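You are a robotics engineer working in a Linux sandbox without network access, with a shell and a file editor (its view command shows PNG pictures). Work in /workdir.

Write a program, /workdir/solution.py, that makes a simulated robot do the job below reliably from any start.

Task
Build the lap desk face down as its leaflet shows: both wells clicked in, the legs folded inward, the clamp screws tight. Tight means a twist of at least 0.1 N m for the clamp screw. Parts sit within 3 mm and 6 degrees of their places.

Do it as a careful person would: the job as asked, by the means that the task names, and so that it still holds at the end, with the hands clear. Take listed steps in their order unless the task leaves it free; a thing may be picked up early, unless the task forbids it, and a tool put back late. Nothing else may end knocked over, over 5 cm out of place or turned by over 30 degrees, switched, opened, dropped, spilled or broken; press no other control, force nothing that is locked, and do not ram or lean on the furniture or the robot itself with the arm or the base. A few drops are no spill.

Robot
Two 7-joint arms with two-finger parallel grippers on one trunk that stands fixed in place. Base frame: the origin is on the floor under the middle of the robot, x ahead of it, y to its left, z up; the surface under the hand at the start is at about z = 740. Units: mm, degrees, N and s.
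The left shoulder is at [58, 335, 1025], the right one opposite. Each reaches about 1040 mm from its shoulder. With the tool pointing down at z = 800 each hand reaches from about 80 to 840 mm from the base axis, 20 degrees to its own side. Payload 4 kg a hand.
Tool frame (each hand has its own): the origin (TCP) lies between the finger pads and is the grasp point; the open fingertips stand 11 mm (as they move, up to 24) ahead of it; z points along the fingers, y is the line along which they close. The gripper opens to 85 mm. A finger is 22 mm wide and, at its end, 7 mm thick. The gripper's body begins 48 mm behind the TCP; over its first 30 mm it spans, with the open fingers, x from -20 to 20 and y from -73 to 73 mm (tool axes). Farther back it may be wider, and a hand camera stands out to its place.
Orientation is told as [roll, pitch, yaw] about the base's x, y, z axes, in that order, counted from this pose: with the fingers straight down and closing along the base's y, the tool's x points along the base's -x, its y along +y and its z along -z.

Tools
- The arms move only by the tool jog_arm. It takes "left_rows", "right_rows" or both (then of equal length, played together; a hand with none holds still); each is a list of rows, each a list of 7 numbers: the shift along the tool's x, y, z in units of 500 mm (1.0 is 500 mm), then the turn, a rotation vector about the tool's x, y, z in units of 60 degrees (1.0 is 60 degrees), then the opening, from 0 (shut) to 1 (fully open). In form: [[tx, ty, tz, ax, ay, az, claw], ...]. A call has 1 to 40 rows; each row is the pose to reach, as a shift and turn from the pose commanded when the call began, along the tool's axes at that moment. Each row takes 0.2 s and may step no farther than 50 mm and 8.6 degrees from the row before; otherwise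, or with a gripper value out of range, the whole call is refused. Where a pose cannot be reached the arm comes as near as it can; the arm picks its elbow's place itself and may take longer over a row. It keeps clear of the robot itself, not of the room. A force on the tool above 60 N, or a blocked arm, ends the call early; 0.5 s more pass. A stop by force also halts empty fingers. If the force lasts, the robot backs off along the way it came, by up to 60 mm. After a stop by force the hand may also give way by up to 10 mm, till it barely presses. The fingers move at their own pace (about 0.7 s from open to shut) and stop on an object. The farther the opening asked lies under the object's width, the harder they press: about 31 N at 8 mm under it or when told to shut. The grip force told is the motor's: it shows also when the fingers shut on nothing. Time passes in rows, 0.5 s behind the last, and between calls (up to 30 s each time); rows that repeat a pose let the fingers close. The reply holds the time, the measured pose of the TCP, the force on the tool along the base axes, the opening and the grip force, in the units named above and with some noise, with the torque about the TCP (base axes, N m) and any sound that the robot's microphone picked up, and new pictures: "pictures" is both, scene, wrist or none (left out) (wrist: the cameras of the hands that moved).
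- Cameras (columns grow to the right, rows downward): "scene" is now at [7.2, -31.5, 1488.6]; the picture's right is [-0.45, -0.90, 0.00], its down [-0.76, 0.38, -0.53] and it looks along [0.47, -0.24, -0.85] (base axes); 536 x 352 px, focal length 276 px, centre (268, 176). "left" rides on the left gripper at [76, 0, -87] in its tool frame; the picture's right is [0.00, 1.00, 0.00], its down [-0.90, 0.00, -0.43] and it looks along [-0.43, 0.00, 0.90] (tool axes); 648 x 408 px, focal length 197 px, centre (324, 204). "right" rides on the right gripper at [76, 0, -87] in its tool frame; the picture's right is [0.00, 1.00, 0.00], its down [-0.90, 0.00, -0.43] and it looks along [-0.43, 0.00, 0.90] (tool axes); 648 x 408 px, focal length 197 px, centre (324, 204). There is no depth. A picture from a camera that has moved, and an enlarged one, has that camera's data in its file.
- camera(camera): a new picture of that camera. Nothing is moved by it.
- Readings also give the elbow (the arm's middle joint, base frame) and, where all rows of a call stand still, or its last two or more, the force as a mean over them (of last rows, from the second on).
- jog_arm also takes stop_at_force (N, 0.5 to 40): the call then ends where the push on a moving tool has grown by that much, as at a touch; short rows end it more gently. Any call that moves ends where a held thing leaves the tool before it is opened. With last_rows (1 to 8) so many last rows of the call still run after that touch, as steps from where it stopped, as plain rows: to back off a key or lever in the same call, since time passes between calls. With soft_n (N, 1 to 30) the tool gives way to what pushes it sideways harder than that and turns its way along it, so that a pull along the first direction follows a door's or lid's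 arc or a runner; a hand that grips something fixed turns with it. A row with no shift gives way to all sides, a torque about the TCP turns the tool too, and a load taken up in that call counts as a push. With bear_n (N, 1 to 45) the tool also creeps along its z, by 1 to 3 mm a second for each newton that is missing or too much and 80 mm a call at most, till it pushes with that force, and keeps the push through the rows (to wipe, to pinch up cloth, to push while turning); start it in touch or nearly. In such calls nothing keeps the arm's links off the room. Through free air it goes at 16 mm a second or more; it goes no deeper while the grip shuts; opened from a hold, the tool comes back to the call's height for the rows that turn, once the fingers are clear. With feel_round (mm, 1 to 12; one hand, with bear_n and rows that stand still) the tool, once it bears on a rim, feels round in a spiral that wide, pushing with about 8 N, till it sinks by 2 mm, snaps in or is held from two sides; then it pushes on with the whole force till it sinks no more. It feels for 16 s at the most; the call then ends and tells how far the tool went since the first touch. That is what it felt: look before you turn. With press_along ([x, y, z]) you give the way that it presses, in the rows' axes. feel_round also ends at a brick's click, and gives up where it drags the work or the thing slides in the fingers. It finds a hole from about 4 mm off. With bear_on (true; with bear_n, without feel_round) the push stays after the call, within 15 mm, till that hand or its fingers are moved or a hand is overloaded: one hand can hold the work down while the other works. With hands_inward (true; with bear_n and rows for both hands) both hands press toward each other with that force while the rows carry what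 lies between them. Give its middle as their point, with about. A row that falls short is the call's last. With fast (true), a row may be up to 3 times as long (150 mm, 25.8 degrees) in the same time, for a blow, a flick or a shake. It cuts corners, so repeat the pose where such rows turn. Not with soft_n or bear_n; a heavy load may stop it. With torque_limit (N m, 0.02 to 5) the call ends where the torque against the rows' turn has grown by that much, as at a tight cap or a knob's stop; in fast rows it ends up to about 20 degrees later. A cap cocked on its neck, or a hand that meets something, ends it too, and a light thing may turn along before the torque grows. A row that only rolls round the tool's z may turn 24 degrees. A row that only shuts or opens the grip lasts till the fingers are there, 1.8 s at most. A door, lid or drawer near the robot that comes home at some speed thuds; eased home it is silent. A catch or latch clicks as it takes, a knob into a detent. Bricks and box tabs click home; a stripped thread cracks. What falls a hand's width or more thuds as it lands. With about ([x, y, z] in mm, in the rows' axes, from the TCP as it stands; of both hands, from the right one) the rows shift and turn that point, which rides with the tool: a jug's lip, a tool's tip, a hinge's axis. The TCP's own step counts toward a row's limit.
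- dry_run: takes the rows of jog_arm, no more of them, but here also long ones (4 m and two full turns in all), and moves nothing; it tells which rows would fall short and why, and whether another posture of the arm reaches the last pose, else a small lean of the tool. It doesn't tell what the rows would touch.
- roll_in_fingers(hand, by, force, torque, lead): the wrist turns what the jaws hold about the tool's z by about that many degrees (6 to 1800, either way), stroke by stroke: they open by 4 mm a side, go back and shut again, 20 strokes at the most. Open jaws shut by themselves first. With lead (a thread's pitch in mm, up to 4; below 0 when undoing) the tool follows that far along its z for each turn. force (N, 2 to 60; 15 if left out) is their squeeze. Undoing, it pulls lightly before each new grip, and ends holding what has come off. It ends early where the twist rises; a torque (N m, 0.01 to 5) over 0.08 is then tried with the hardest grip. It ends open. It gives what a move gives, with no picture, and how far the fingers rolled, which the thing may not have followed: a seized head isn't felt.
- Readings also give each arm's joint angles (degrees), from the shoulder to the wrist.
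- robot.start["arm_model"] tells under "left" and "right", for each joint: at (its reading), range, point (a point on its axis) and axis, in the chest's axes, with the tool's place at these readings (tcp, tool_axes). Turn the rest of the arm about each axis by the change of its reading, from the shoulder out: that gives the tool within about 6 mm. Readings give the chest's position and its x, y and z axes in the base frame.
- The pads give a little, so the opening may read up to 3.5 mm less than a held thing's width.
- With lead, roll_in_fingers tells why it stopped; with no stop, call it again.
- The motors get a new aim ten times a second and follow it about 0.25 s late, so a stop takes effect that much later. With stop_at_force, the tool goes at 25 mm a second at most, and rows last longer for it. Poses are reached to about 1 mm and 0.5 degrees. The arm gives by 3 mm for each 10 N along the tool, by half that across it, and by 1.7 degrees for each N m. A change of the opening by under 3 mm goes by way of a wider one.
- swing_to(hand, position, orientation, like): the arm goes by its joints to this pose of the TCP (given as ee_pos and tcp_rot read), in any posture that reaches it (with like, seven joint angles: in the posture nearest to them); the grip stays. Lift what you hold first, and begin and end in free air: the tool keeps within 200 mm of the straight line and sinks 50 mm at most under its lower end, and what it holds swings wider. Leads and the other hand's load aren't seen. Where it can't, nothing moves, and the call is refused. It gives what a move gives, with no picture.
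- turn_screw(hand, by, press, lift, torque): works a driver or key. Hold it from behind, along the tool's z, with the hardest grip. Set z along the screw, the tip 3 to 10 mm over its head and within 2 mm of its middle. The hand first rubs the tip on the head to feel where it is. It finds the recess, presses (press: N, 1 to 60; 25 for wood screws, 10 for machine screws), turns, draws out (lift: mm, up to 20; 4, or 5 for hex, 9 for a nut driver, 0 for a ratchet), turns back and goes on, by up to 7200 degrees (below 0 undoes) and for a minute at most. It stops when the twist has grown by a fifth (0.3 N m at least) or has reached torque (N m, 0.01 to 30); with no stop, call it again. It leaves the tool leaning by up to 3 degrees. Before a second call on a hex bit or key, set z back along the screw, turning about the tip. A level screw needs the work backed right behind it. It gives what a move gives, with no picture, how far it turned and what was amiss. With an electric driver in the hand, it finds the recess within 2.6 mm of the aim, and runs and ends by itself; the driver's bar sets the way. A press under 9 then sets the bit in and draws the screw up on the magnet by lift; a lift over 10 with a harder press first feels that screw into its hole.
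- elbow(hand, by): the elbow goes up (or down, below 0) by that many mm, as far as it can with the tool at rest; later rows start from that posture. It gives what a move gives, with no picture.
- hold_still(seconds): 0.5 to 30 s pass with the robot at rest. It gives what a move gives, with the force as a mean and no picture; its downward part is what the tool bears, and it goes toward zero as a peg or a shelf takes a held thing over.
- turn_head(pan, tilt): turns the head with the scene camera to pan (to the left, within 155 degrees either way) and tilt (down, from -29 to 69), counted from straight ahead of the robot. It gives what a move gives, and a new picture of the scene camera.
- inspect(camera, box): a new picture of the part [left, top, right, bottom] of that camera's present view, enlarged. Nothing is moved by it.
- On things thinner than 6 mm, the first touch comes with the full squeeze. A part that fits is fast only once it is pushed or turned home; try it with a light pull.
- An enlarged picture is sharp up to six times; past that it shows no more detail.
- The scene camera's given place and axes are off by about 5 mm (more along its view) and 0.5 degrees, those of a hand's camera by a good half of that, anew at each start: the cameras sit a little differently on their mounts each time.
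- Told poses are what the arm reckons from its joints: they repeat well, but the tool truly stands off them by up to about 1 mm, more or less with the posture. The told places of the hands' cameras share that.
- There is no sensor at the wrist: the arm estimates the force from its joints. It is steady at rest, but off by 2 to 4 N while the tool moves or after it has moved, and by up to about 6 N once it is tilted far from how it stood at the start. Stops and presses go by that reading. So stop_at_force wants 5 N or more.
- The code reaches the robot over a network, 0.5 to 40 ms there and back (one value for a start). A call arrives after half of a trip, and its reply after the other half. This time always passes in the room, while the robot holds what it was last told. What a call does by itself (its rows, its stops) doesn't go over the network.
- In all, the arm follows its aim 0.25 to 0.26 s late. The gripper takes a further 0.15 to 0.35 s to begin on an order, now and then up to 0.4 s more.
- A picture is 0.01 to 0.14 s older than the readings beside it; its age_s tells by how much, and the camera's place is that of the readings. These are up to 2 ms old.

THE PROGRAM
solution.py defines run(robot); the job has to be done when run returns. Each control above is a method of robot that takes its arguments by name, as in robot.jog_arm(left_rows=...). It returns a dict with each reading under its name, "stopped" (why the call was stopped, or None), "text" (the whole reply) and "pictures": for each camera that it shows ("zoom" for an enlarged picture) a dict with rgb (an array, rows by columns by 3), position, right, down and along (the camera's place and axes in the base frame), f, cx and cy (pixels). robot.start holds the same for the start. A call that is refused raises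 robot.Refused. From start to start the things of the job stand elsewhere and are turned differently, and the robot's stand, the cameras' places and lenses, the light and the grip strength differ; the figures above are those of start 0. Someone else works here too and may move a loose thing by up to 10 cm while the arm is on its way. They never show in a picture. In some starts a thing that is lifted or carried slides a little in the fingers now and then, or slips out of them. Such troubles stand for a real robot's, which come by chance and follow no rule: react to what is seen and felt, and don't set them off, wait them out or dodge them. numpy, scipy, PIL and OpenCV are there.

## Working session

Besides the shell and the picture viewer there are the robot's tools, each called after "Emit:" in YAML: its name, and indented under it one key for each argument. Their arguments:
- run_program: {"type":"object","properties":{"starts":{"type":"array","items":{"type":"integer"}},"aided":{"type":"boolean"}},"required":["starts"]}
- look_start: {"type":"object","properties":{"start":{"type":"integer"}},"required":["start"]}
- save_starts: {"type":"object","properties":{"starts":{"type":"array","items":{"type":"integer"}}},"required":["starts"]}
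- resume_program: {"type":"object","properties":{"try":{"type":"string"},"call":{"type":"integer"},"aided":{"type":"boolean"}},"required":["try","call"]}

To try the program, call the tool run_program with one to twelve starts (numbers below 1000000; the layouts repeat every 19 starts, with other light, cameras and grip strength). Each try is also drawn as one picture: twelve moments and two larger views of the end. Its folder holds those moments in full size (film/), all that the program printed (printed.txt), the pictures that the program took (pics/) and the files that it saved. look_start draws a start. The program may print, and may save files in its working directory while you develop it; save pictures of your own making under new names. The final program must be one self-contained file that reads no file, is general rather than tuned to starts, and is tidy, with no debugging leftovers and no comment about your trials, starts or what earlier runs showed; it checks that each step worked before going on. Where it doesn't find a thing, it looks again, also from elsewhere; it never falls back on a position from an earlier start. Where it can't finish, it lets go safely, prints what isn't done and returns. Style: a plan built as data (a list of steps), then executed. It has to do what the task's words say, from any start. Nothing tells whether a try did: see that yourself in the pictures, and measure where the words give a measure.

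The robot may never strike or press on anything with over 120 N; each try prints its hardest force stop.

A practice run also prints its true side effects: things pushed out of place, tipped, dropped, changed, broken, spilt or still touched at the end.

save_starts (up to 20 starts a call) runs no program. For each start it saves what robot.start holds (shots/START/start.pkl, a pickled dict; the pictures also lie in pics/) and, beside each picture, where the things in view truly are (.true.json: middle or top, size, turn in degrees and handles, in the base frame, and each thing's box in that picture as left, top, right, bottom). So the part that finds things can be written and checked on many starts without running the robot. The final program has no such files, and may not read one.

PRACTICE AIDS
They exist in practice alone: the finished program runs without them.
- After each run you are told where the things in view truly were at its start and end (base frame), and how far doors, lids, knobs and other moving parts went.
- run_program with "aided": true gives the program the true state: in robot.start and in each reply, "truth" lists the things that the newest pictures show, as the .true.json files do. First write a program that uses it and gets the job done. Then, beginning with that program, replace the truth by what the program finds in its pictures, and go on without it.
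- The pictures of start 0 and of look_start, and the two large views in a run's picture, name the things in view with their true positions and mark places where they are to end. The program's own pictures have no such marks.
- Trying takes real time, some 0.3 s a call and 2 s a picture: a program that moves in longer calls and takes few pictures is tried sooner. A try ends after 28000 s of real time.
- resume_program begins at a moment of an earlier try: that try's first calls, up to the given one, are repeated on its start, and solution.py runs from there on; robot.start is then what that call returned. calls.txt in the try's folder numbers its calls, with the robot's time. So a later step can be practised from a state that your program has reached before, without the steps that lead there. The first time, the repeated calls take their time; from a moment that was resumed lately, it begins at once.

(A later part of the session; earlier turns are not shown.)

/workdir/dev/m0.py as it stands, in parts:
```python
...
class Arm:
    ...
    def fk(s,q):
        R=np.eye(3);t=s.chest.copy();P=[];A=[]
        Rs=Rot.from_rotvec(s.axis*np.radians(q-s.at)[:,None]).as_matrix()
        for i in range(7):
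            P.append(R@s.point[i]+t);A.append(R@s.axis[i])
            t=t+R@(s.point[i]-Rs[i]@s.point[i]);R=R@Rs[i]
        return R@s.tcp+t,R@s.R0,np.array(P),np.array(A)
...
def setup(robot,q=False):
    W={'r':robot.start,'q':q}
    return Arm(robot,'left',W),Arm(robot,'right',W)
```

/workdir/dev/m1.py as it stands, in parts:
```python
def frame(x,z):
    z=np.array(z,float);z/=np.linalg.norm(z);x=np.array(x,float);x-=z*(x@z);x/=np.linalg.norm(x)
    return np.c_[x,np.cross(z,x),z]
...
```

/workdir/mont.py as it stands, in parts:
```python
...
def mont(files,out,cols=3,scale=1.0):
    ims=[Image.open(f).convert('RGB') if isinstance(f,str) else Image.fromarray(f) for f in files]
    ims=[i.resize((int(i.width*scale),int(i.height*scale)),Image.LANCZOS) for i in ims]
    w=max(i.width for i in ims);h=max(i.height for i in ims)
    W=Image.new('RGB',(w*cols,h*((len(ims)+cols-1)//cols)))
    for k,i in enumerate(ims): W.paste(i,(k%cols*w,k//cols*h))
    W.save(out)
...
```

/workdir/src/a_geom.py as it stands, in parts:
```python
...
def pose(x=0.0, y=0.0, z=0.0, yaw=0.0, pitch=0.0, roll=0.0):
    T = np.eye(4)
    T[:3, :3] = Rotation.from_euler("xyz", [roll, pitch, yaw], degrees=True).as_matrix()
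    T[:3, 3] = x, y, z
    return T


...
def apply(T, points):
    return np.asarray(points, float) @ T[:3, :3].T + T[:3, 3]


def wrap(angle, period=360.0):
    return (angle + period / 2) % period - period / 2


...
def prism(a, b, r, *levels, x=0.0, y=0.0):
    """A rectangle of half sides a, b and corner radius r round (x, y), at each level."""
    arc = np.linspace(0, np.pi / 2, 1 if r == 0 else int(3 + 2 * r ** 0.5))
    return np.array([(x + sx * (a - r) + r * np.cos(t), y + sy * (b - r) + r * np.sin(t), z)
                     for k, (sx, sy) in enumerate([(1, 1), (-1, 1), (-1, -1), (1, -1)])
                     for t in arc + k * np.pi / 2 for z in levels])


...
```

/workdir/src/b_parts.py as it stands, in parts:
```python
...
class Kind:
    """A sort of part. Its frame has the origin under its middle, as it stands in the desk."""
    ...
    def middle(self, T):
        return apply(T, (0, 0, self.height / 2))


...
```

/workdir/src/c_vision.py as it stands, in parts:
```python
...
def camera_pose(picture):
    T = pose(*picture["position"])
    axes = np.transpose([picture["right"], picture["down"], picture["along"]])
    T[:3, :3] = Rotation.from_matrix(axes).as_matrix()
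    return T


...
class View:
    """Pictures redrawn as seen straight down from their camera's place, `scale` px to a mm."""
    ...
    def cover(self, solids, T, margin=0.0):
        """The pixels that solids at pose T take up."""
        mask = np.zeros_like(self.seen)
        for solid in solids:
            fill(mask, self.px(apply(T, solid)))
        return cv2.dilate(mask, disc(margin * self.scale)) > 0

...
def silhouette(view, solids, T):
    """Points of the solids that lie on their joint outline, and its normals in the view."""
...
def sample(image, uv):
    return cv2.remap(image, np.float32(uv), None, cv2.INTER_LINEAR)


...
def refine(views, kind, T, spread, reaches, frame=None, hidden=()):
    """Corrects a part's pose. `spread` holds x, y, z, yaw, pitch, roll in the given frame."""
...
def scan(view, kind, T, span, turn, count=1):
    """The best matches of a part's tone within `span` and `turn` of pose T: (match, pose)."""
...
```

View /workdir/v/a.png

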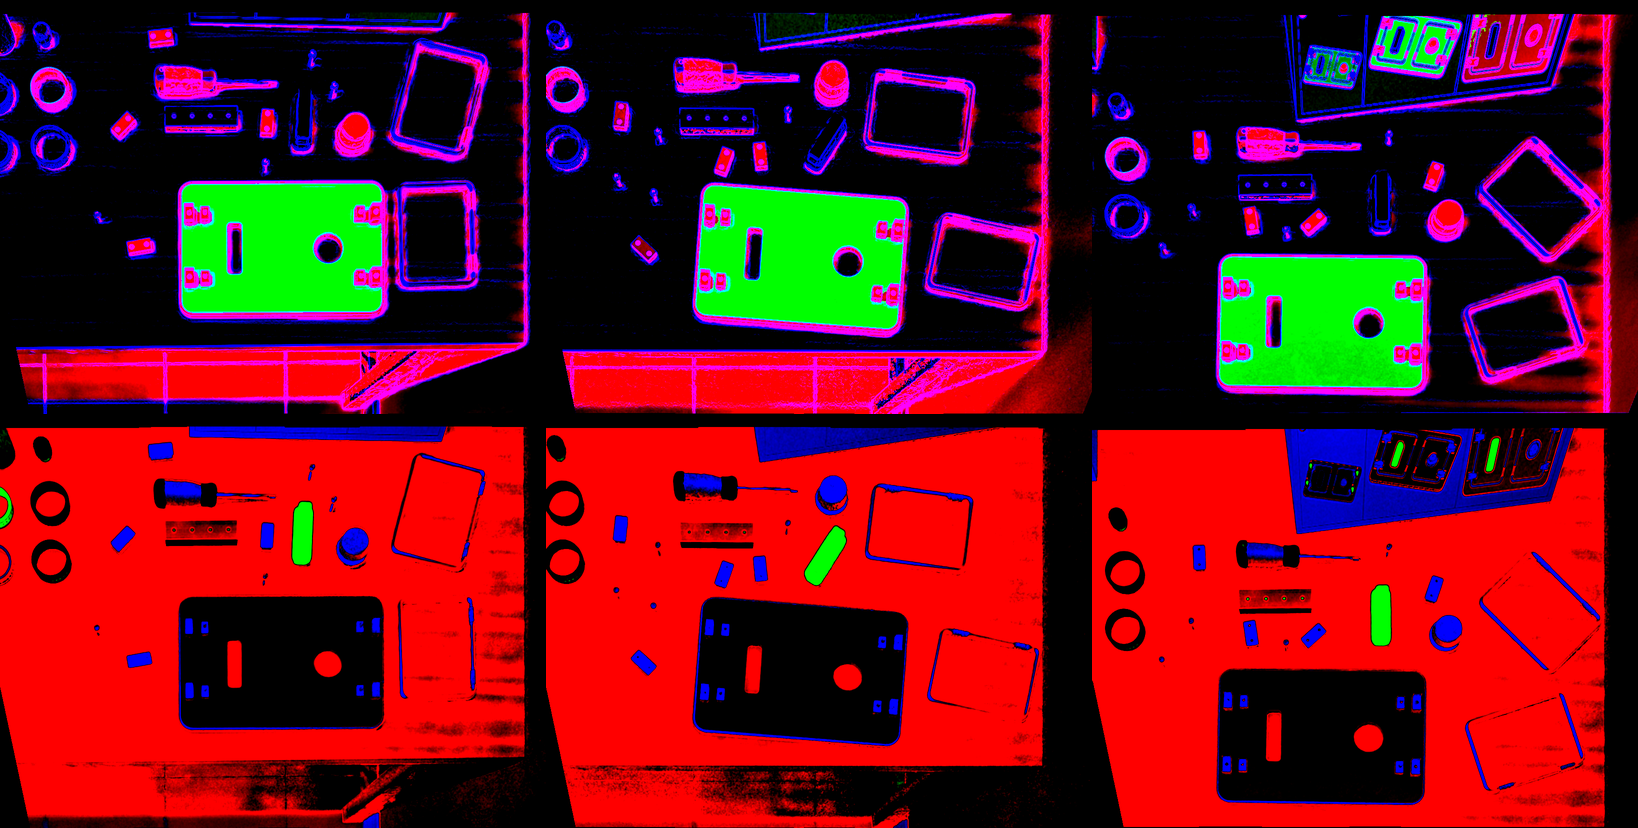

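```bash
cd /workdir && cat > t2.py <<'E'
import glob,pickle,time,sys
for f in 'a_geom b_parts c_vision'.split(): exec(open(f'src/{f}.py').read())
from mont import mont
ims=[]
for s in (34,30,26,21):
    vs=pickle.load(open(glob.glob(f'runs/02[34]_start{s}/views.pkl')[0],'rb'))
    pics=[vs[k] for k in vs if k[0]=='t'];v=View(pics,camera_pose(pics[0]),*WORK_AREA,TABLE+5,1.2)
    ims.append(np.uint8(v.rgb).transpose(1,0,2)[::-1,::-1].copy())
mont(ims,'v/b.png',2,.75)
E
python3 t2.py; cat mont.py
```

```text
import sys
from PIL import Image
def mont(files,out,cols=3,scale=1.0):
    ims=[Image.open(f).convert('RGB') if isinstance(f,str) else Image.fromarray(f) for f in files]
    ims=[i.resize((int(i.width*scale),int(i.height*scale)),Image.LANCZOS) for i in ims]
    w=max(i.width for i in ims);h=max(i.height for i in ims)
    W=Image.new('RGB',(w*cols,h*((len(ims)+cols-1)//cols)))
    for k,i in enumerate(ims): W.paste(i,(k%cols*w,k//cols*h))
    W.save(out)
if __name__=='__main__':
    mont(sys.argv[4:],sys.argv[1],int(sys.argv[2]),float(sys.argv[3]))
```

View /workdir/v/b.png

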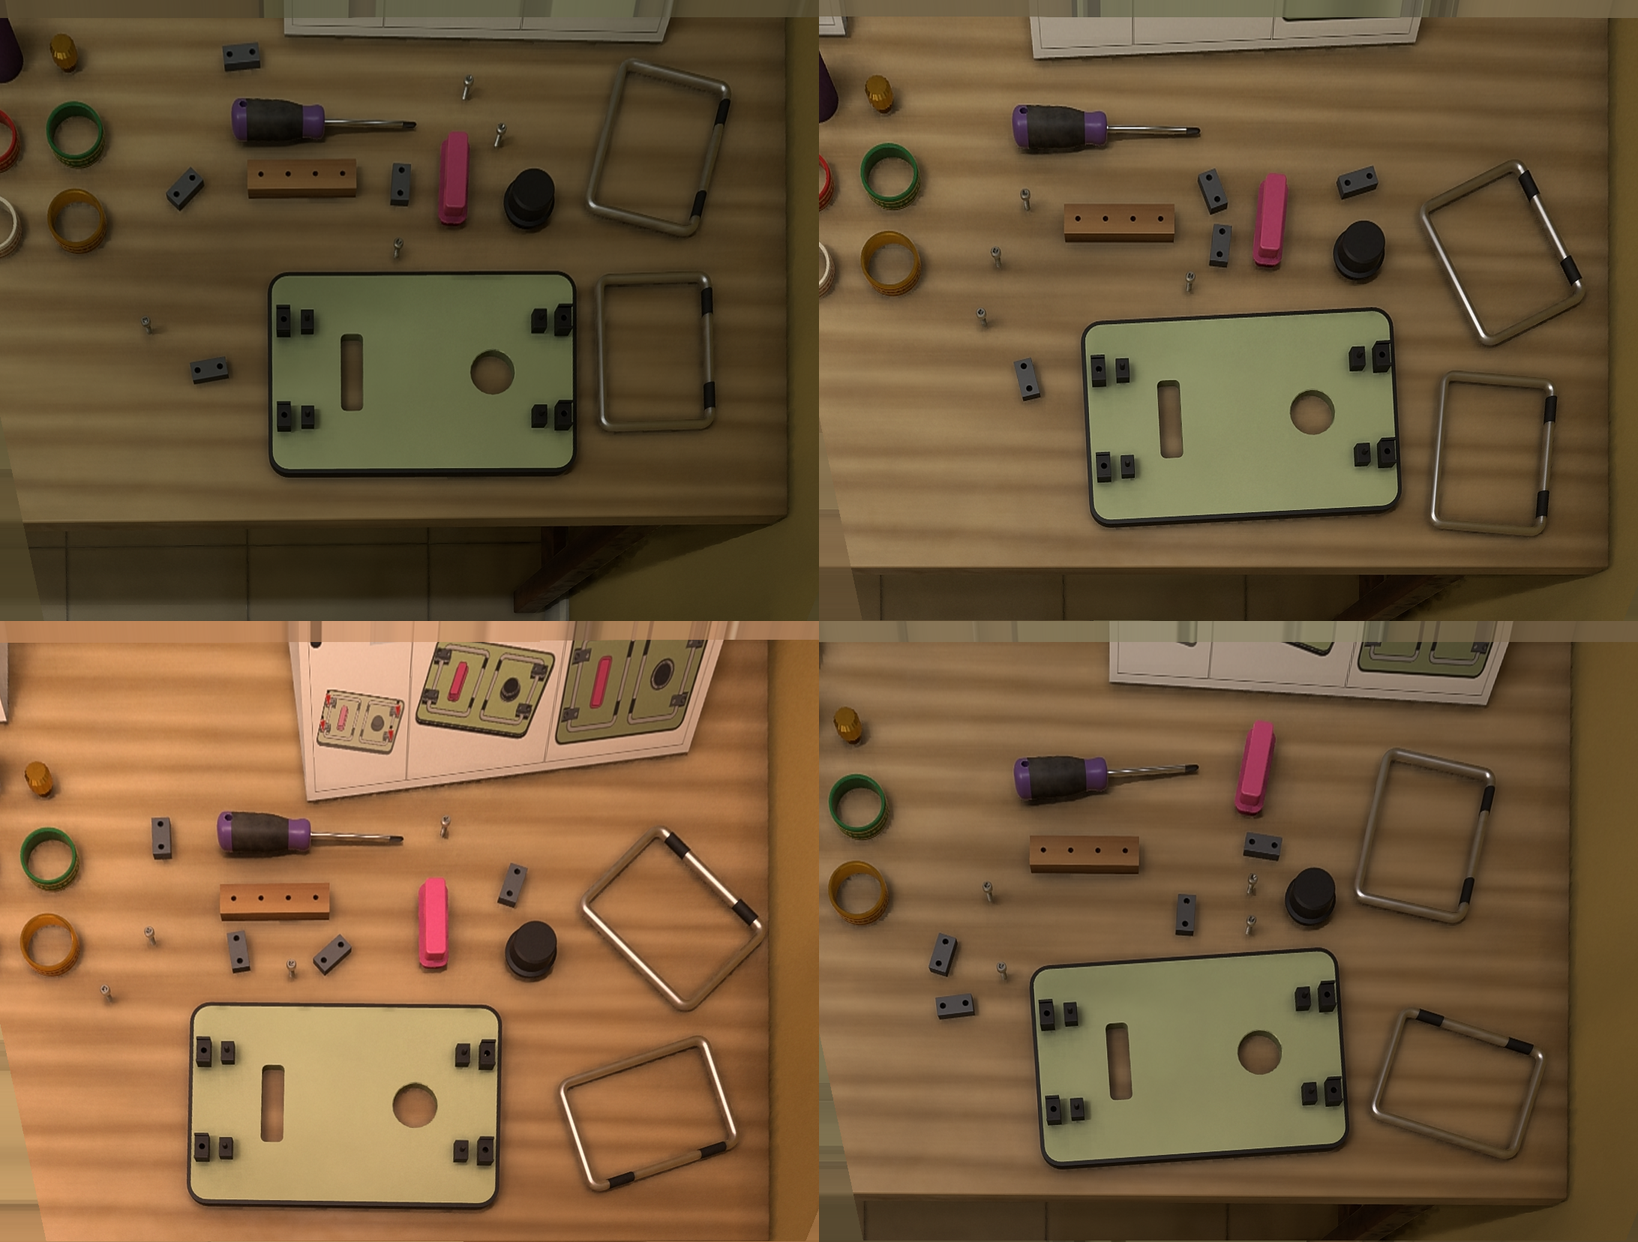

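```bash
cd /workdir && grep -l "elbow(" runs/*/solution.py; grep -h -B1 -A1 " elbow " runs/*/printed.txt | cut -c1-260 | head -30; python3 - <<'E'
import pickle,glob,numpy as np
for f in sorted(glob.glob('shots/*/start.pkl'))[:19]:
    s=pickle.load(open(f,'rb'));print(f[6:8],s['chest position'],np.round(s['chest axes'][0],3),np.round(s['chest axes'][2],3),np.round(s['right_ee_pos']),np.round(s['right_elbow']),np.round(s['left_ee_pos']))
E
```

```text
runs/021_start0/solution.py
0/ [0.1, -0.2, 1024.7] [1. 0. 0.] [0. 0. 1.] [ 489. -238. 1070.] [ 246. -438. 1387.] [ 531.  265. 1022.]
1/ [0.1, -0.1, 1024.9] [1. 0. 0.] [0. 0. 1.] [ 503. -205. 1023.] [ 264. -403. 1385.] [ 516.  173. 1015.]
10 [0.1, 0.2, 1024.7] [1. 0. 0.] [0. 0. 1.] [ 536. -333.  979.] [ 260. -210. 1375.] [ 519.  160. 1004.]
11 [-0.1, 0.1, 1025.0] [1. 0. 0.] [0. 0. 1.] [ 423. -180. 1080.] [ 185. -384. 1423.] [ 445.  116. 1078.]
12 [0.0, 0.1, 1024.9] [1. 0. 0.] [0. 0. 1.] [ 508. -195. 1017.] [ 267. -389. 1387.] [ 434.  154. 1070.]
13 [-0.1, 0.1, 1024.9] [1. 0. 0.] [0. 0. 1.] [ 512. -308. 1032.] [ 223. -418. 1403.] [ 519.  162. 1000.]
14 [-0.1, 0.1, 1024.8] [1. 0. 0.] [0. 0. 1.] [ 427. -172. 1082.] [ 176. -358. 1428.] [ 518.  165. 1010.]
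15 [-0.1, 0.0, 1024.9] [1. 0. 0.] [0. 0. 1.] [ 453. -300. 1033.] [ 176. -430. 1417.] [ 451.   90. 1086.]
16 [-0.0, 0.1, 1024.9] [1. 0. 0.] [0. 0. 1.] [ 545. -310.  983.] [ 264. -418. 1382.] [ 503.  205. 1025.]
17 [0.2, 0.0, 1024.8] [1. 0. 0.] [0. 0. 1.] [ 508. -369. 1028.] [ 226. -241. 1401.] [ 451.   91. 1081.]
18 [0.1, 0.2, 1024.9] [1. 0. 0.] [0. 0. 1.] [ 490. -314. 1043.] [ 208. -446. 1401.] [ 449.  101. 1064.]
2/ [-0.0, 0.0, 1024.8] [1. 0. 0.] [0. 0. 1.] [ 518. -271.  988.] [ 256. -420. 1387.] [ 508.  194. 1052.]
3/ [-0.1, -0.1, 1024.7] [1. 0. 0.] [0. 0. 1.] [ 474. -264. 1024.] [ 199. -391. 1417.] [ 526.  268. 1027.]
4/ [-0.0, -0.0, 1024.8] [1. 0. 0.] [0. 0. 1.] [ 488. -242. 1055.] [ 227. -415. 1402.] [ 506.  199. 1044.]
5/ [0.1, -0.1, 1024.9] [1. 0. 0.] [0. 0. 1.] [ 523. -146.  997.] [ 281. -332. 1383.] [ 476.  262. 1018.]
6/ [-0.0, 0.0, 1024.9] [1. 0. 0.] [0. 0. 1.] [ 536. -448. 1013.] [ 283. -269. 1377.] [ 528.  127. 1007.]
7/ [-0.1, 0.1, 1024.9] [1. 0. 0.] [0. 0. 1.] [ 568. -321.  992.] [ 280. -209. 1362.] [ 503.  205. 1033.]
8/ [-0.1, 0.0, 1024.8] [1. 0. 0.] [0. 0. 1.] [ 479. -257. 1017.] [ 221. -419. 1403.] [512. 182. 978.]
9/ [-0.3, 0.0, 1024.8] [1. 0. 0.] [0. 0. 1.] [ 480. -255. 1026.] [ 219. -418. 1404.] [ 509.  190. 1017.]
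```

```bash
cd /workdir && grep -n "elbow(" runs/021_start0/solution.py; head -12 runs/021_start0/printed.txt | cut -c1-250; python3 - <<'E'
import pickle,numpy as np
s=pickle.load(open('shots/0/start.pkl','rb'));print(s['arm_model']['right']); print(s['text'][-700:])
E
```

```text
116:    R.line(R.pos+[0,0,20]);R.took(robot.elbow(hand='right',by=200),'ELBOW')
510.1 r SCREW p[387.0, 28.7, 953.2] r[-0.7, -1.3, 59.7] F[-0.9, -1.1, -0.5] T[0.28, -0.03, -0.03] g30.9/26.5 q[24.9, 32.4, -36.7, 87.2, 21.2, 66.0, 174.1] e[264.1, -243.0, 1382.0] turned: -191.0
   TRUTH [(' board', [331.0, -109.0, 755.0], -94.0, 0), (' screw', [394.0, 40.0, 766.0], -36.0, 0), ('driver', [392.0, 28.0, 878.0], -1.0, 86)]
572.8 r SCREW p[387.3, 32.9, 949.2] r[-0.4, -0.7, -33.7] F[-0.1, 0.4, -0.1] T[0.23, -0.06, 0.02] g30.9/26.3 q[19.2, 38.8, -51.1, 84.6, 31.6, 72.0, 72.2] e[308.0, -252.2, 1355.9] turned: 0.0 stopped: the bit has found no recess
   TRUTH [(' board', [331.0, -109.0, 755.0], -94.0, 0), (' screw', [394.0, 40.0, 766.0], -36.0, 0), ('driver', [387.0, 28.0, 874.0], -99.0, 86)]
635.4 r SCREW p[388.7, 32.4, 949.1] r[-0.8, -0.6, -72.7] F[0.6, 0.3, 0.4] T[0.13, 0.12, 0.0] g30.0/24.7 q[13.3, 46.5, -66.8, 83.4, 42.5, 79.1, 25.1] e[355.0, -270.0, 1319.2] turned: 0.0 stopped: the bit has found no recess
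   TRUTH [(' board', [331.0, -109.0, 755.0], -94.0, 0), (' screw', [394.0, 40.0, 766.0], -36.0, 0), ('driver', [385.0, 27.0, 874.0], -130.0, 85)]
679.5 r SCREW p[387.0, 32.7, 954.2] r[-0.3, -0.5, 72.3] F[-0.5, -0.5, 4.3] T[0.07, 0.07, 0.04] g30.0/29.9 q[11.0, 68.1, -101.9, 84.9, 69.2, 102.6, 151.8] e[443.0, -269.0, 1186.8] turned: 0.0 stopped: the bit has found no recess
   TRUTH [(' board', [331.0, -109.0, 755.0], -94.0, 0), (' screw', [394.0, 40.0, 766.0], -36.0, 0), ('driver', [392.0, 33.0, 879.0], 12.0, 86)]
680.7 r line p[387.0, 32.3, 971.1] r[-0.2, -0.5, 72.3] F[0.0, 0.1, -1.6] T[0.14, 0.05, 0.04] g30.0/29.7 q[11.2, 66.5, -102.4, 83.1, 67.9, 103.7, 152.7] e[438.9, -268.9, 1197.9]
682.8 r ELBOW p[387.1, 32.3, 971.1] r[-0.2, -0.5, 72.3] F[-0.3, -0.5, -1.8] T[0.33, 0.08, -0.01] g30.0/30.3 q[13.8, 41.5, -62.9, 83.2, 37.5, 77.3, 173.7] e[328.9, -272.9, 1343.0] right hand out of reach, approached as far as the arm can: row 1
{'at': [-27.65, 31.46, -68.31, 79.34, 29.02, 88.09, 141.64], 'range': [[-175.0, 175.0], [-126.0, 126.0], [-175.0, 175.0], [2.0, 145.0], [-175.0, 175.0], [-117.0, 117.0], [-175.0, 175.0]], 'point': [[60.0, -330.0, -128.4], [57.5, -334.8, 0.0], [151.8, -391.4, 179.5], [245.7, -437.9, 362.0], [405.6, -304.1, 358.5], [488.6, -238.3, 355.1], [488.6, -238.0, 187.7]], 'axis': [[0.0, 0.0, 1.0], [0.464, 0.8858, 0.0], [-0.4623, 0.2422, -0.853], [-0.5307, 0.6951, 0.485], [-0.7837, -0.6204, 0.0317], [-0.6207, 0.7841, 0.0002], [-0.0011, -0.0011, 1.0]], 'slides': [False, False, False, False, False, False, False], 'tcp': [488.8, -237.8, 45.6], 'tool_axes': [[-1.0, -0.0001, -0.0011], [-0.0001, 1.0, 0.0011], [0.0011, 0.0011, -1.0]]}
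 0.0
left_ee_pos: [530.8, 265.4, 1021.9]
left_tcp_rot: [0.0, 0.0, 0.0]
left_wrist_force: [0.0, 0.0, 0.0]
left_torque: [0.0, 0.0, 0.0]
left_finger_gap: 85.2
left_finger_force: 0.0
left_joint angles: [-19.7, 30.8, -46.1, 79.3, 22.2, 79.1, 153.5]
left_elbow: [257.1, 407.9, 1388.1]
right_ee_pos: [488.9, -237.6, 1070.3]
right_tcp_rot: [0.1, -0.1, 0.0]
right_wrist_force: [0.0, 0.0, 0.0]
right_torque: [0.0, 0.0, 0.0]
right_finger_gap: 85.2
right_finger_force: 0.0
right_joint angles: [-27.6, 31.5, -68.3, 79.3, 29.0, 88.1, 141.6]
right_elbow: [246.0, -438.0, 1387.0]
chest position: [0.1, -0.2, 1024.7]
chest axes: [[1.0, 0.0004, 0.0], [-0.0004, 1.0, 0.0], [0.0, 0.0, 1.0]]
head pan, tilt: [-26.5, 58.1]
```

```bash
cd /workdir && python3 - <<'E'
import pickle,numpy as np
exec(open('dev/m0.py').read())
class R: start=pickle.load(open('shots/0/start.pkl','rb'))
for A in setup(R):
    t,Q,P,Ax=A.fk(np.zeros(7));print(A.name,np.sign(Ax.sum(1)),P.round(1).tolist(),t.round(1),Q.round(2).tolist())
E
ls runs/006_start0/*.pkl runs/007_start0/*.pkl runs/005_start0/*.pkl runs/004_start0/*.pkl | tr '\n' ' '; python3 mont.py v/a.png 4 .62 runs/006_start0/{cl,sc,cr}*.png runs/007_start0/{pen,leg}*.png runs/008_start0/c0[01].png
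```

```text
left [-1.  1.  1.  1.  1.  1.  1.] [[60.1, 329.8, 896.3], [60.1, 335.2, 1024.7], [60.1, 341.6, 1235.1], [60.1, 335.2, 1445.4], [60.1, 328.9, 1653.9], [60.1, 328.6, 1759.8], [60.1, 328.5, 1927.3]] [  60.1  328.5 2069.3] [[-1.0, 0.0, 0.0], [-0.0, -1.0, -0.0], [0.0, -0.0, 1.0]]
right [ 1.  1. -1.  1. -1.  1. -1.] [[60.1, -330.2, 896.3], [60.1, -335.6, 1024.7], [60.1, -342.0, 1235.1], [60.1, -335.6, 1445.5], [60.2, -329.2, 1653.9], [60.2, -329.1, 1759.9], [60.3, -329.0, 1927.3]] [  60.3 -329.  2069.4] [[-1.0, 0.0, 0.0], [-0.0, -1.0, -0.0], [0.0, -0.0, 1.0]]
runs/004_start0/b0.pkl runs/004_start0/b1.pkl runs/004_start0/b2.pkl runs/004_start0/b3.pkl runs/004_start0/c0.pkl runs/004_start0/c1.pkl runs/004_start0/c2.pkl runs/004_start0/c3.pkl runs/004_start0/k0.pkl runs/004_start0/k1.pkl runs/004_start0/k2.pkl runs/004_start0/k3.pkl runs/004_start0/l0.pkl runs/004_start0/l1.pkl runs/004_start0/l2.pkl runs/004_start0/s0.pkl runs/004_start0/s1.pkl runs/004_start0/s2.pkl runs/004_start0/w0.pkl runs/004_start0/w1.pkl runs/005_start0/cl0.pkl runs/005_start0/cl1.pkl runs/005_start0/cl2.pkl runs/005_start0/cray0.pkl runs/005_start0/cray1.pkl runs/005_start0/cray2.pkl runs/005_start0/f0.pkl runs/005_start0/f11.pkl runs/005_start0/f24.pkl runs/005_start0/f40.pkl runs/005_start0/f50.pkl runs/005_start0/f85.pkl runs/005_start0/leg0.pkl runs/005_start0/leg1.pkl runs/005_start0/pen0.pkl runs/005_start0/pen1.pkl runs/005_start0/pen2.pkl runs/005_start0/sc0.pkl runs/005_start0/sc1.pkl runs/005_start0/sc2.pkl runs/005_start0/t0.pkl runs/005_start0/t1.pkl runs/005_start0/t2.pkl runs/005_start0/t4.pkl runs/005_start0/t5.pkl runs/006_start0/cl0.pkl runs/006_start0/cl1.pkl runs/006_start0/cl2.pkl runs/006_start0/cl3.pkl runs/006_start0/cl4.pkl runs/006_start0/cr0.pkl runs/006_start0/cr1.pkl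 runs/006_start0/cr2.pkl runs/006_start0/cr3.pkl runs/006_start0/cr4.pkl runs/006_start0/leg0.pkl runs/006_start0/leg1.pkl runs/006_start0/leg2.pkl runs/006_start0/leg3.pkl runs/006_start0/leg4.pkl runs/006_start0/pen0.pkl runs/006_start0/pen1.pkl runs/006_start0/pen2.pkl runs/006_start0/pen3.pkl runs/006_start0/pen4.pkl runs/006_start0/sc0.pkl runs/006_start0/sc1.pkl runs/006_start0/sc2.pkl runs/006_start0/sc3.pkl runs/006_start0/sc4.pkl runs/007_start0/leg0.pkl runs/007_start0/leg1.pkl runs/007_start0/leg2.pkl runs/007_start0/leg3.pkl runs/007_start0/leg4.pkl runs/007_start0/pen0.pkl runs/007_start0/pen1.pkl runs/007_start0/pen2.pkl runs/007_start0/pen3.pkl runs/007_start0/pen4.pkl runs/007_start0/q0.pkl runs/007_start0/q1.pkl runs/007_start0/q2.pkl runs/007_start0/q3.pkl runs/007_start0/r0.pkl runs/007_start0/sc4.pkl 
```

View /workdir/v/a.png

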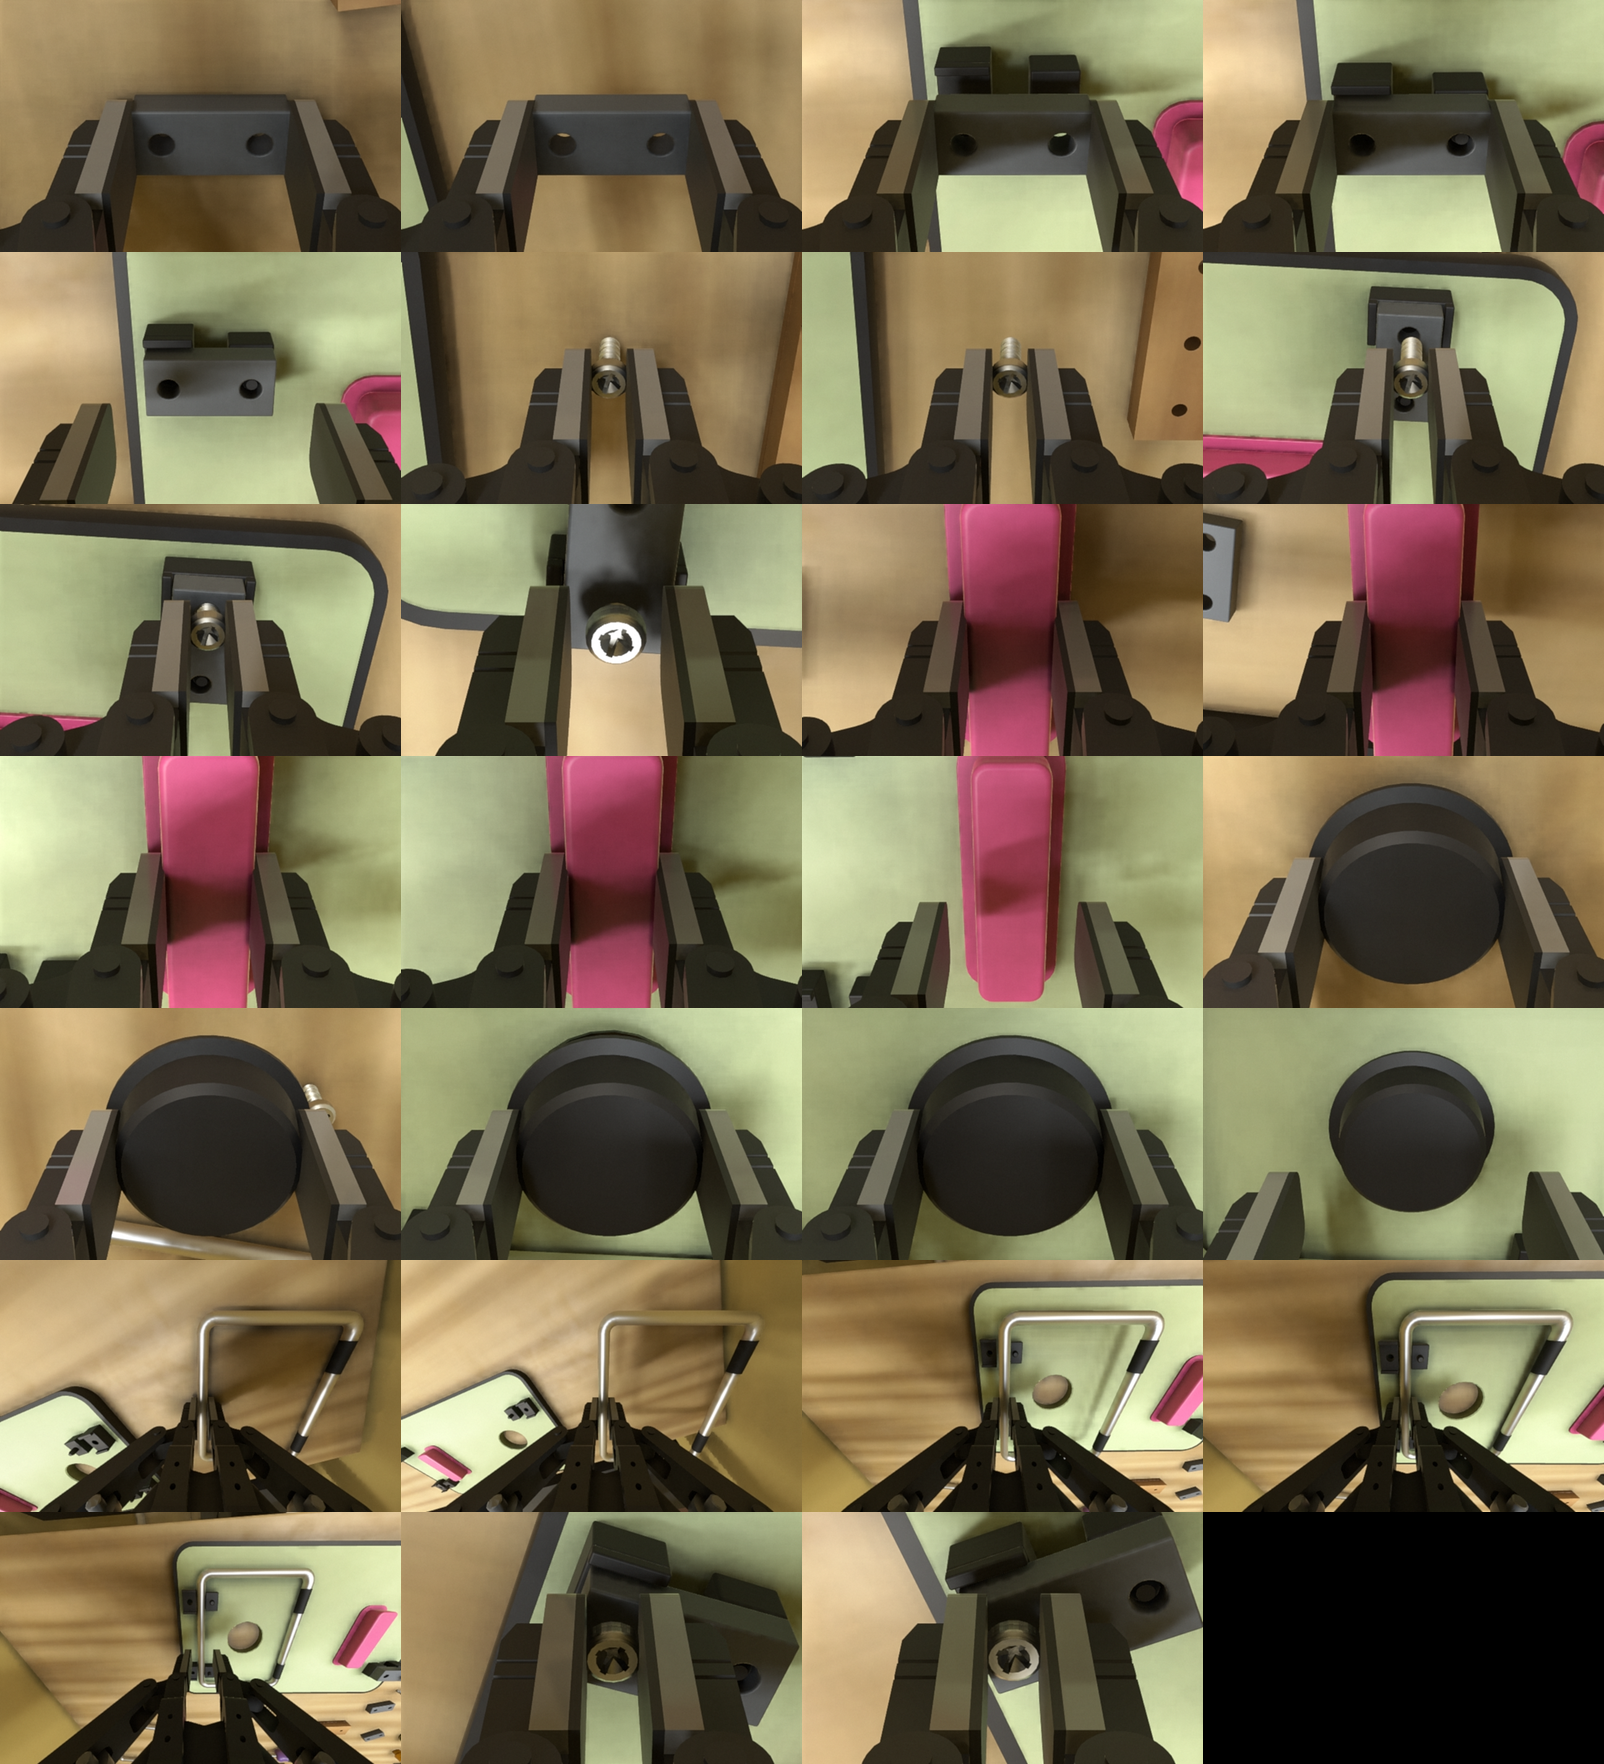

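```bash
cd /workdir && cat > src/d_arm.py <<'E'
# ----------------------------------------------------------------------------------- arms

def fingertips(gap):
    """How far the fingertips stand ahead of the TCP."""
    return np.interp(gap, (0, 11, 24, 40, 50, 68, 85), (23.7, 24.2, 23.6, 22.2, 20.4, 16.4, 10.7))


def fingers(gap):
    """The fingers and their linkage, as solids in the tool frame."""
    tip, face = fingertips(gap), gap / 2
    pad = [(11.2, face, face + 7.5, z) for z in (tip, tip - 38)]
    back = [(7.5, face + 7, face + 14.5, tip - 9), (13.5, face + 7, face + 26, tip - 38)]
    link = [(15, face + 1, face + 28, tip - 36), (20, face + 1, face + 30, tip - 42),
            (20, 3, 75, -78)]
    return [np.array([(sx * x, side * y, z) for x, inner, outer, z in sections
                      for sx in (1, -1) for y in (inner, outer)])
            for sections in (pad, back, link) for side in (1, -1)] + [prism(38, 38, 30, -68, -80)]


def recess_angle(view, T):
    """Which way the four notches in a screw's head point, within 90 degrees."""
    angle = np.linspace(0, 2 * np.pi, 120, endpoint=False)
    rings = np.array([np.c_[r * np.cos(angle), r * np.sin(angle), np.full(120, SCREW.height)]
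                      for r in (3.6, 3.75, 3.9)])
    shade = -np.log(sample(view.rgb, view.px(apply(T, rings))).mean(axis=(0, 2)) + 5)
    wave = np.mean(shade * np.exp(4j * angle))
    return np.degrees(np.angle(wave)) / 4, abs(wave) / shade.std()


def calibrate(views, board, camera_spread, board_spread, reaches, hidden=()):
    """The board's pose, the camera's offset from its told place, and the quality of the fit."""
    def place(x, view):
        return view.camera @ inv(view.camera @ pose(*x[:6])) @ board @ pose(*x[6:])

    x, score = fit(views, BOARD.outlines, place, camera_spread + board_spread, reaches, hidden)
    return board @ pose(*x[6:]), pose(*x[:6]), score
E
cat > lib.py <<'E'
import glob,pickle,time,sys,os
for f in sorted(glob.glob('src/[a-y]_*.py')): exec(compile(open(f).read(),f,'exec'))
from mont import mont
np.set_printoptions(precision=2,suppress=True,linewidth=200)
NAMES={'desk board':BOARD,'pen well':PEN_WELL,'crayon well':CRAYON_WELL,'folding leg':LEG,'leg clamp':CLAMP,'clamp screw':SCREW}
def six(T): 
    e=Rotation.from_matrix(T[:3,:3]).as_euler('xyz',degrees=True);return np.r_[T[:3,3],e[::-1]]
def tool(p):
    T=pose(*p['tcp']);T[:3,:3]=p['R'];return T
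def hview(p,centre,r,scale=None,fix=np.eye(4)):
    cam=camera_pose(p)@fix;c=np.array(centre,float)
    v=View([p],cam,c[:2]-r,c[:2]+r,c[2],scale or p['f']/norm(c-cam[:3,3]))
    v.seen[v.cover(fingers(p['gap']),tool(p),.4 if scale is None else 8)]=0
    return v
def draw(v,items,size=None):
    im=np.uint8((v.rgb/255)**.7*255);im[v.seen==0]=im[v.seen==0]*.6+np.array([0,0,90])
    k=size/max(im.shape) if size else 1
    im=cv2.resize(im,None,fx=k,fy=k,interpolation=cv2.INTER_CUBIC if k>1 else cv2.INTER_AREA)
    for kind,T in items:
        for s in kind.outlines:
            for u in (v.px(apply(T,silhouette(v,s,T)[0]))+.5)*k-.5:
                u=np.round(u).astype(int)
                if 0<=u[0]<im.shape[1] and 0<=u[1]<im.shape[0]: im[u[1],u[0]]=(0,255,255) if kind is CRAYON_WELL else (255,0,0)
    return im
E
cat > t2.py <<'E'
from lib import *
ims=[]
for f in sorted(glob.glob('runs/02[34]_*/views.pkl')):
    vs=pickle.load(open(f,'rb'));b=[t for t in vs['wide']['truth'] if 'board' in t['name']][0]
    B=pose(*b['centre'][:2],TABLE,yaw=b['yaw']);print(f[14:16],end=' ');t0=time.time()
    for h in('left','right'):
        B0=B@pose(9,-8,yaw=1.5)
        views=[hview(vs[h+str(k)],apply(B0,(0,0,12)),230,1.0) for k in range(3)]
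        B1=scan(views[0],BOARD,B0,30,4)[0][1]
        B2,C,s=calibrate(views,B1,(3,3,3,.4,.4,.4),(10,10,0,3),(8,5,3,2,1.5,1.5))
        print(six(inv(B)@B2)[[0,1,3]],six(C),round(s,2),end=' | ')
        if len(ims)<6: ims+=[draw(v,[(BOARD,v.camera@inv(v.camera@C)@B2)]) for v in views]
    print(round(time.time()-t0,1))
mont(ims,'v/a.png',3,1)
E
python3 t2.py
```

```text
25 [-0.72  2.1   0.37] [ 0.69  1.17 -3.13  0.06  0.23  0.15] 0.92 | [-0.5  -0.16  0.02] [ 0.21  0.93  1.05  0.05  0.14 -0.45] 0.96 | 0.7
34 [ 1.41  0.16 -0.29] [-2.26  2.12  2.94 -0.11 -0.27 -0.12] 0.96 | [-0.29  0.89 -0.35] [ 0.08 -0.35  1.65 -0.05 -0.1  -0.13] 0.95 | 0.6
19 [-0.03  3.67  2.12] [ 0.95  2.99 -0.23 -0.04  0.05 -0.16] 0.42 | [0.64 2.5  1.57] [-0.4  -1.45 -2.3   0.02  0.14 -0.15] 0.45 | 0.6
20 [12.46  0.09  0.85] [-1.63  0.17 -1.8   0.06  0.12 -0.13] 0.29 | [12.51  0.76  0.93] [-0.12 -1.41  2.28 -0.08 -0.07 -0.43] 0.34 | 0.6
21 [-0.69 -0.08  0.32] [-1.46  1.34 -3.72  0.06  0.06 -0.19] 0.96 | [ 0.13 -0.88  0.27] [ 2.35 -1.11 -0.82  0.02  0.07  0.11] 0.93 | 0.5
22 [ 1.03 -3.08 -0.29] [ 1.34 -3.77  3.42  0.12  0.33 -0.33] 0.82 | [0.42 0.4  0.03] [ 0.32 -1.98  4.39  0.01  0.    0.06] 0.95 | 0.5
23 [ 2.15 -0.12 -0.32] [-0.61 -1.36 -0.63  0.05  0.09  0.2 ] 0.91 | [ 0.98  0.63 -0.1 ] [0.64 3.04 2.18 0.05 0.14 0.16] 0.96 | 0.6
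26 [-1.27 -0.34 -0.29] [ 3.01 -2.03 -1.96 -0.07 -0.   -0.32] 0.95 | [-0.57 -0.62 -0.3 ] [ 0.61  4.24 -1.93  0.13  0.35  0.16] 0.96 | 0.5
27 [ 1.44  1.31 -0.53] [-1.13 -4.92  1.05 -0.11 -0.23 -0.12] 0.96 | [-0.08  0.62 -0.13] [ 0.37 -0.03 -0.11 -0.1  -0.21 -0.23] 0.96 | 0.6
28 [-0.9   2.02  0.53] [-2.13 -3.23 -1.23 -0.03 -0.16  0.33] 0.93 | [1.   0.08 0.76] [-0.56  2.15 -3.24  0.07  0.14 -0.04] 0.96 | 0.6
30 [-1.08  0.26  0.12] [-2.03 -0.61  0.79  0.05 -0.    0.18] 0.95 | [ 0.23 -0.68  0.18] [ 1.24 -0.96 -5.38 -0.03  0.03 -0.06] 0.91 | 0.6
33 [ 0.38 -1.17 -0.5 ] [-0.25  0.52 -4.71  0.03  0.02  0.06] 0.96 | [ 0.58  0.51 -0.55] [ 0.97 -1.4   5.97  0.06  0.12 -0.08] 0.95 | 0.6
35 [-1.06  0.77 -0.41] [-0.67  3.92 -4.93  0.01 -0.05 -0.13] 0.96 | [-0.3   0.16 -0.28] [ 1.01 -1.16 -1.93 -0.    0.09 -0.41] 0.96 | 0.5
36 [ 0.06  1.72 -0.27] [ 1.13  0.5  -3.19 -0.03 -0.12 -0.13] 0.96 | [ 0.41 -0.09 -0.18] [-0.49 -0.85 -0.53  0.07  0.15 -0.2 ] 0.96 | 0.5
```

View /workdir/v/a.png

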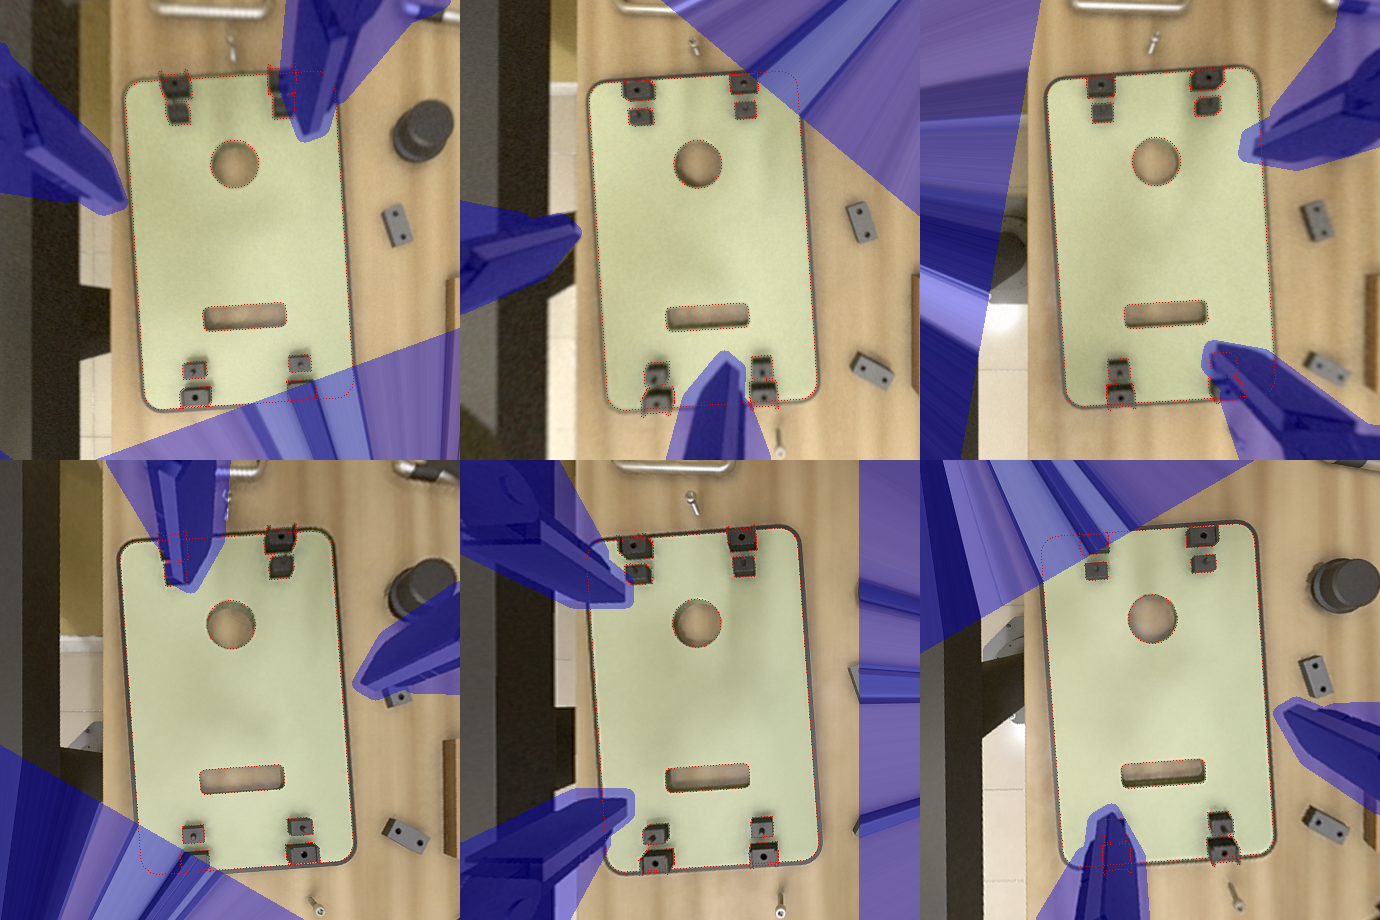

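```bash
cd /workdir && cat > t3.py <<'E'
from lib import *
L=lambda f:pickle.load(open(f'runs/{f}.pkl','rb'))
ps=[L(f'004_start0/b{k}') for k in range(4)]
print([(p['tcp'],round(p['f'])) for p in ps])
b=[t for t in ps[0]['truth'] if 'board' in t['name']][0];B=pose(*b['centre'][:2],TABLE,yaw=b['yaw'])
B2,C,s=calibrate([hview(p,apply(B,(0,0,12)),230,1.0) for p in ps],B,(3,3,3,.4,.4,.4),(10,10,0,3,.1,.1),(8,5,3,2,1.5,1.5));print(six(B2),six(C),s)
ims=[]
for run,n,kind in (('006','cl',CLAMP),('006','sc',SCREW),('006','cr',CRAYON_WELL),('007','pen',PEN_WELL),('007','leg',LEG)):
    for k in range(3):
        p=L(f'{run}_start0/{n}{k}');H=tool(p);t0=time.time()
        if k==0:
            t=min([t for t in p['truth'] if NAMES.get(t['name']) is kind],key=lambda t:norm(t['centre']-p['tcp']))
            T=pose(*t['centre'][:2],TABLE,yaw=t['yaw']);
        else: T=H@G
        v=hview(p,kind.middle(T),kind.radius+22)
        T2,s=refine([v],kind,T,(3,1,.5,2,1,.5) if k==0 else (3,1,2,2,8,1),(2,1,.5,.3),H@pose(z=20))
        if k==0: G=inv(H)@T2;T=T2
        F=H@pose(z=20)
        print(n,k,apply(inv(H),T2[:3,3]),six(inv(F)@T2@inv(T)@F)[3:],round(s,2),round(time.time()-t0,2))
        if k!=1: ims.append(draw(v,[(kind,T2)],390))
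for f in sorted(glob.glob('runs/008_start0/[ab]*.pkl'))+sorted(glob.glob('runs/008_start0/c0*.pkl'))+['runs/006_start0/sc4.pkl']+sorted(glob.glob('runs/007_start0/q*.pkl')):
    p=pickle.load(open(f,'rb'));H=tool(p)
    t=min([t for t in p['truth'] if NAMES.get(t['name']) is SCREW],key=lambda t:norm(t['centre']-p['tcp']))
    T=pose(*t['centre'][:2],t['centre'][2]-10.3);v=hview(p,apply(T,(0,0,20)),16)
    HEAD=Kind('head',SCREW.solids[1:],'busy',0,1,SCREW.marks)
    T2,s=refine([v],HEAD,T,(2,2,0,0,0,0),(2,1.5,1,.5,.3))
    a,q=recess_angle(v,T2);print(f[-7:-4],t['yaw'],round(wrap(a-t['yaw'],90),1),round(q,2),round(s,2),(T2-T)[:2,3],end=' | ')
    if len(ims)<16: ims.append(draw(v,[(HEAD,T2)],390))
mont(ims,'v/a.png',4,1)
E
python3 t3.py
```

```text
[(array([ 399.4, -108.8,  950. ]), 197), (array([ 336. , -108.8,  899.8]), 197), (array([ 335.7, -108.5,  899.8]), 197), (array([ 336.6, -109.3,  899.7]), 197)]
[ 335.76 -109.07  740.    -93.6     0.06   -0.01] [-2.16  0.2   1.73  0.2  -0.1  -0.21] 0.9013871550559998
cl 0 [ 0.58  1.78 25.2 ] [-0.  0. -0.] 0.91 0.09
cl 1 [ 0.14  2.07 26.05] [-0.16 -0.71 -0.25] 0.88 0.07
cl 2 [ 0.5   2.81 24.77] [-0.09 -0.72 -0.08] 0.81 0.06
sc 0 [ 0.71 -0.27 41.08] [-0.  0. -0.] 0.33 0.02
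sc 1 [-0.01 -0.27 41.64] [-0.02 -2.08  0.53] 0.35 0.02
sc 2 [ 1.6  -0.1  41.03] [-0.03  1.72  0.45] 0.35 0.02
cr 0 [ 1.26 -0.23 36.36] [-0.  0.  0.] 0.41 0.14
cr 1 [ 2.12 -0.09 36.32] [-1.84 -0.81  0.11] 0.36 0.12
cr 2 [ 0.34 -0.72 37.26] [0.25 1.18 0.26] 0.42 0.15
pen 0 [ 1.42  1.99 35.08] [-0.  0.  0.] 0.94 0.07
pen 1 [ 1.21  2.06 34.82] [0.11 0.05 0.11] 0.9 0.06
pen 2 [ 1.78  1.71 35.  ] [ 0.08 -0.12 -0.01] 0.94 0.06
leg 0 [ 1.06 57.95 25.17] [-0.  0. -0.] 0.61 0.06
leg 1 [ 1.19 57.6  25.73] [-0.14 -0.83 -0.26] 0.53 0.05
leg 2 [ 1.36 56.89 23.92] [-0.23  0.2  -0.59] 0.51 0.11
0/a 66.0 37.1 0.13 0.14 [-0.25 -0.35] | /b0 -69.0 5.2 0.21 0.32 [-0.57  1.09] | /b1 52.0 -10.4 0.15 0.36 [-0.87  0.77] | /b2 173.0 32.5 0.12 0.21 [-0.88  0.19] | /b3 -69.0 21.4 0.23 0.38 [-0.34  1.  ] | c00 -109.0 -1.2 0.13 0.36 [ 0.03 -1.11] | c01 -142.0 32.2 0.09 0.26 [-0.45 -0.87] | c02 180.0 -6.7 0.08 0.23 [-0.51 -1.33] | c03 141.0 -22.6 0.06 0.36 [-1.08 -0.35] | c04 101.0 -4.1 0.05 0.33 [-0.76  0.33] | c05 62.0 -0.5 0.12 0.41 [-0.22  0.41] | sc4 66.0 35.9 0.13 0.24 [-0.19 -0.46] | /q0 -34.0 32.7 0.09 0.31 [-0.69  0.03] | /q1 -42.0 15.7 0.2 0.35 [-0.65  0.31] | /q2 -50.0 13.0 0.3 0.36 [-0.09  0.22] | /q3 -52.0 17.9 0.29 0.39 [-0.52  0.62] | 
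```

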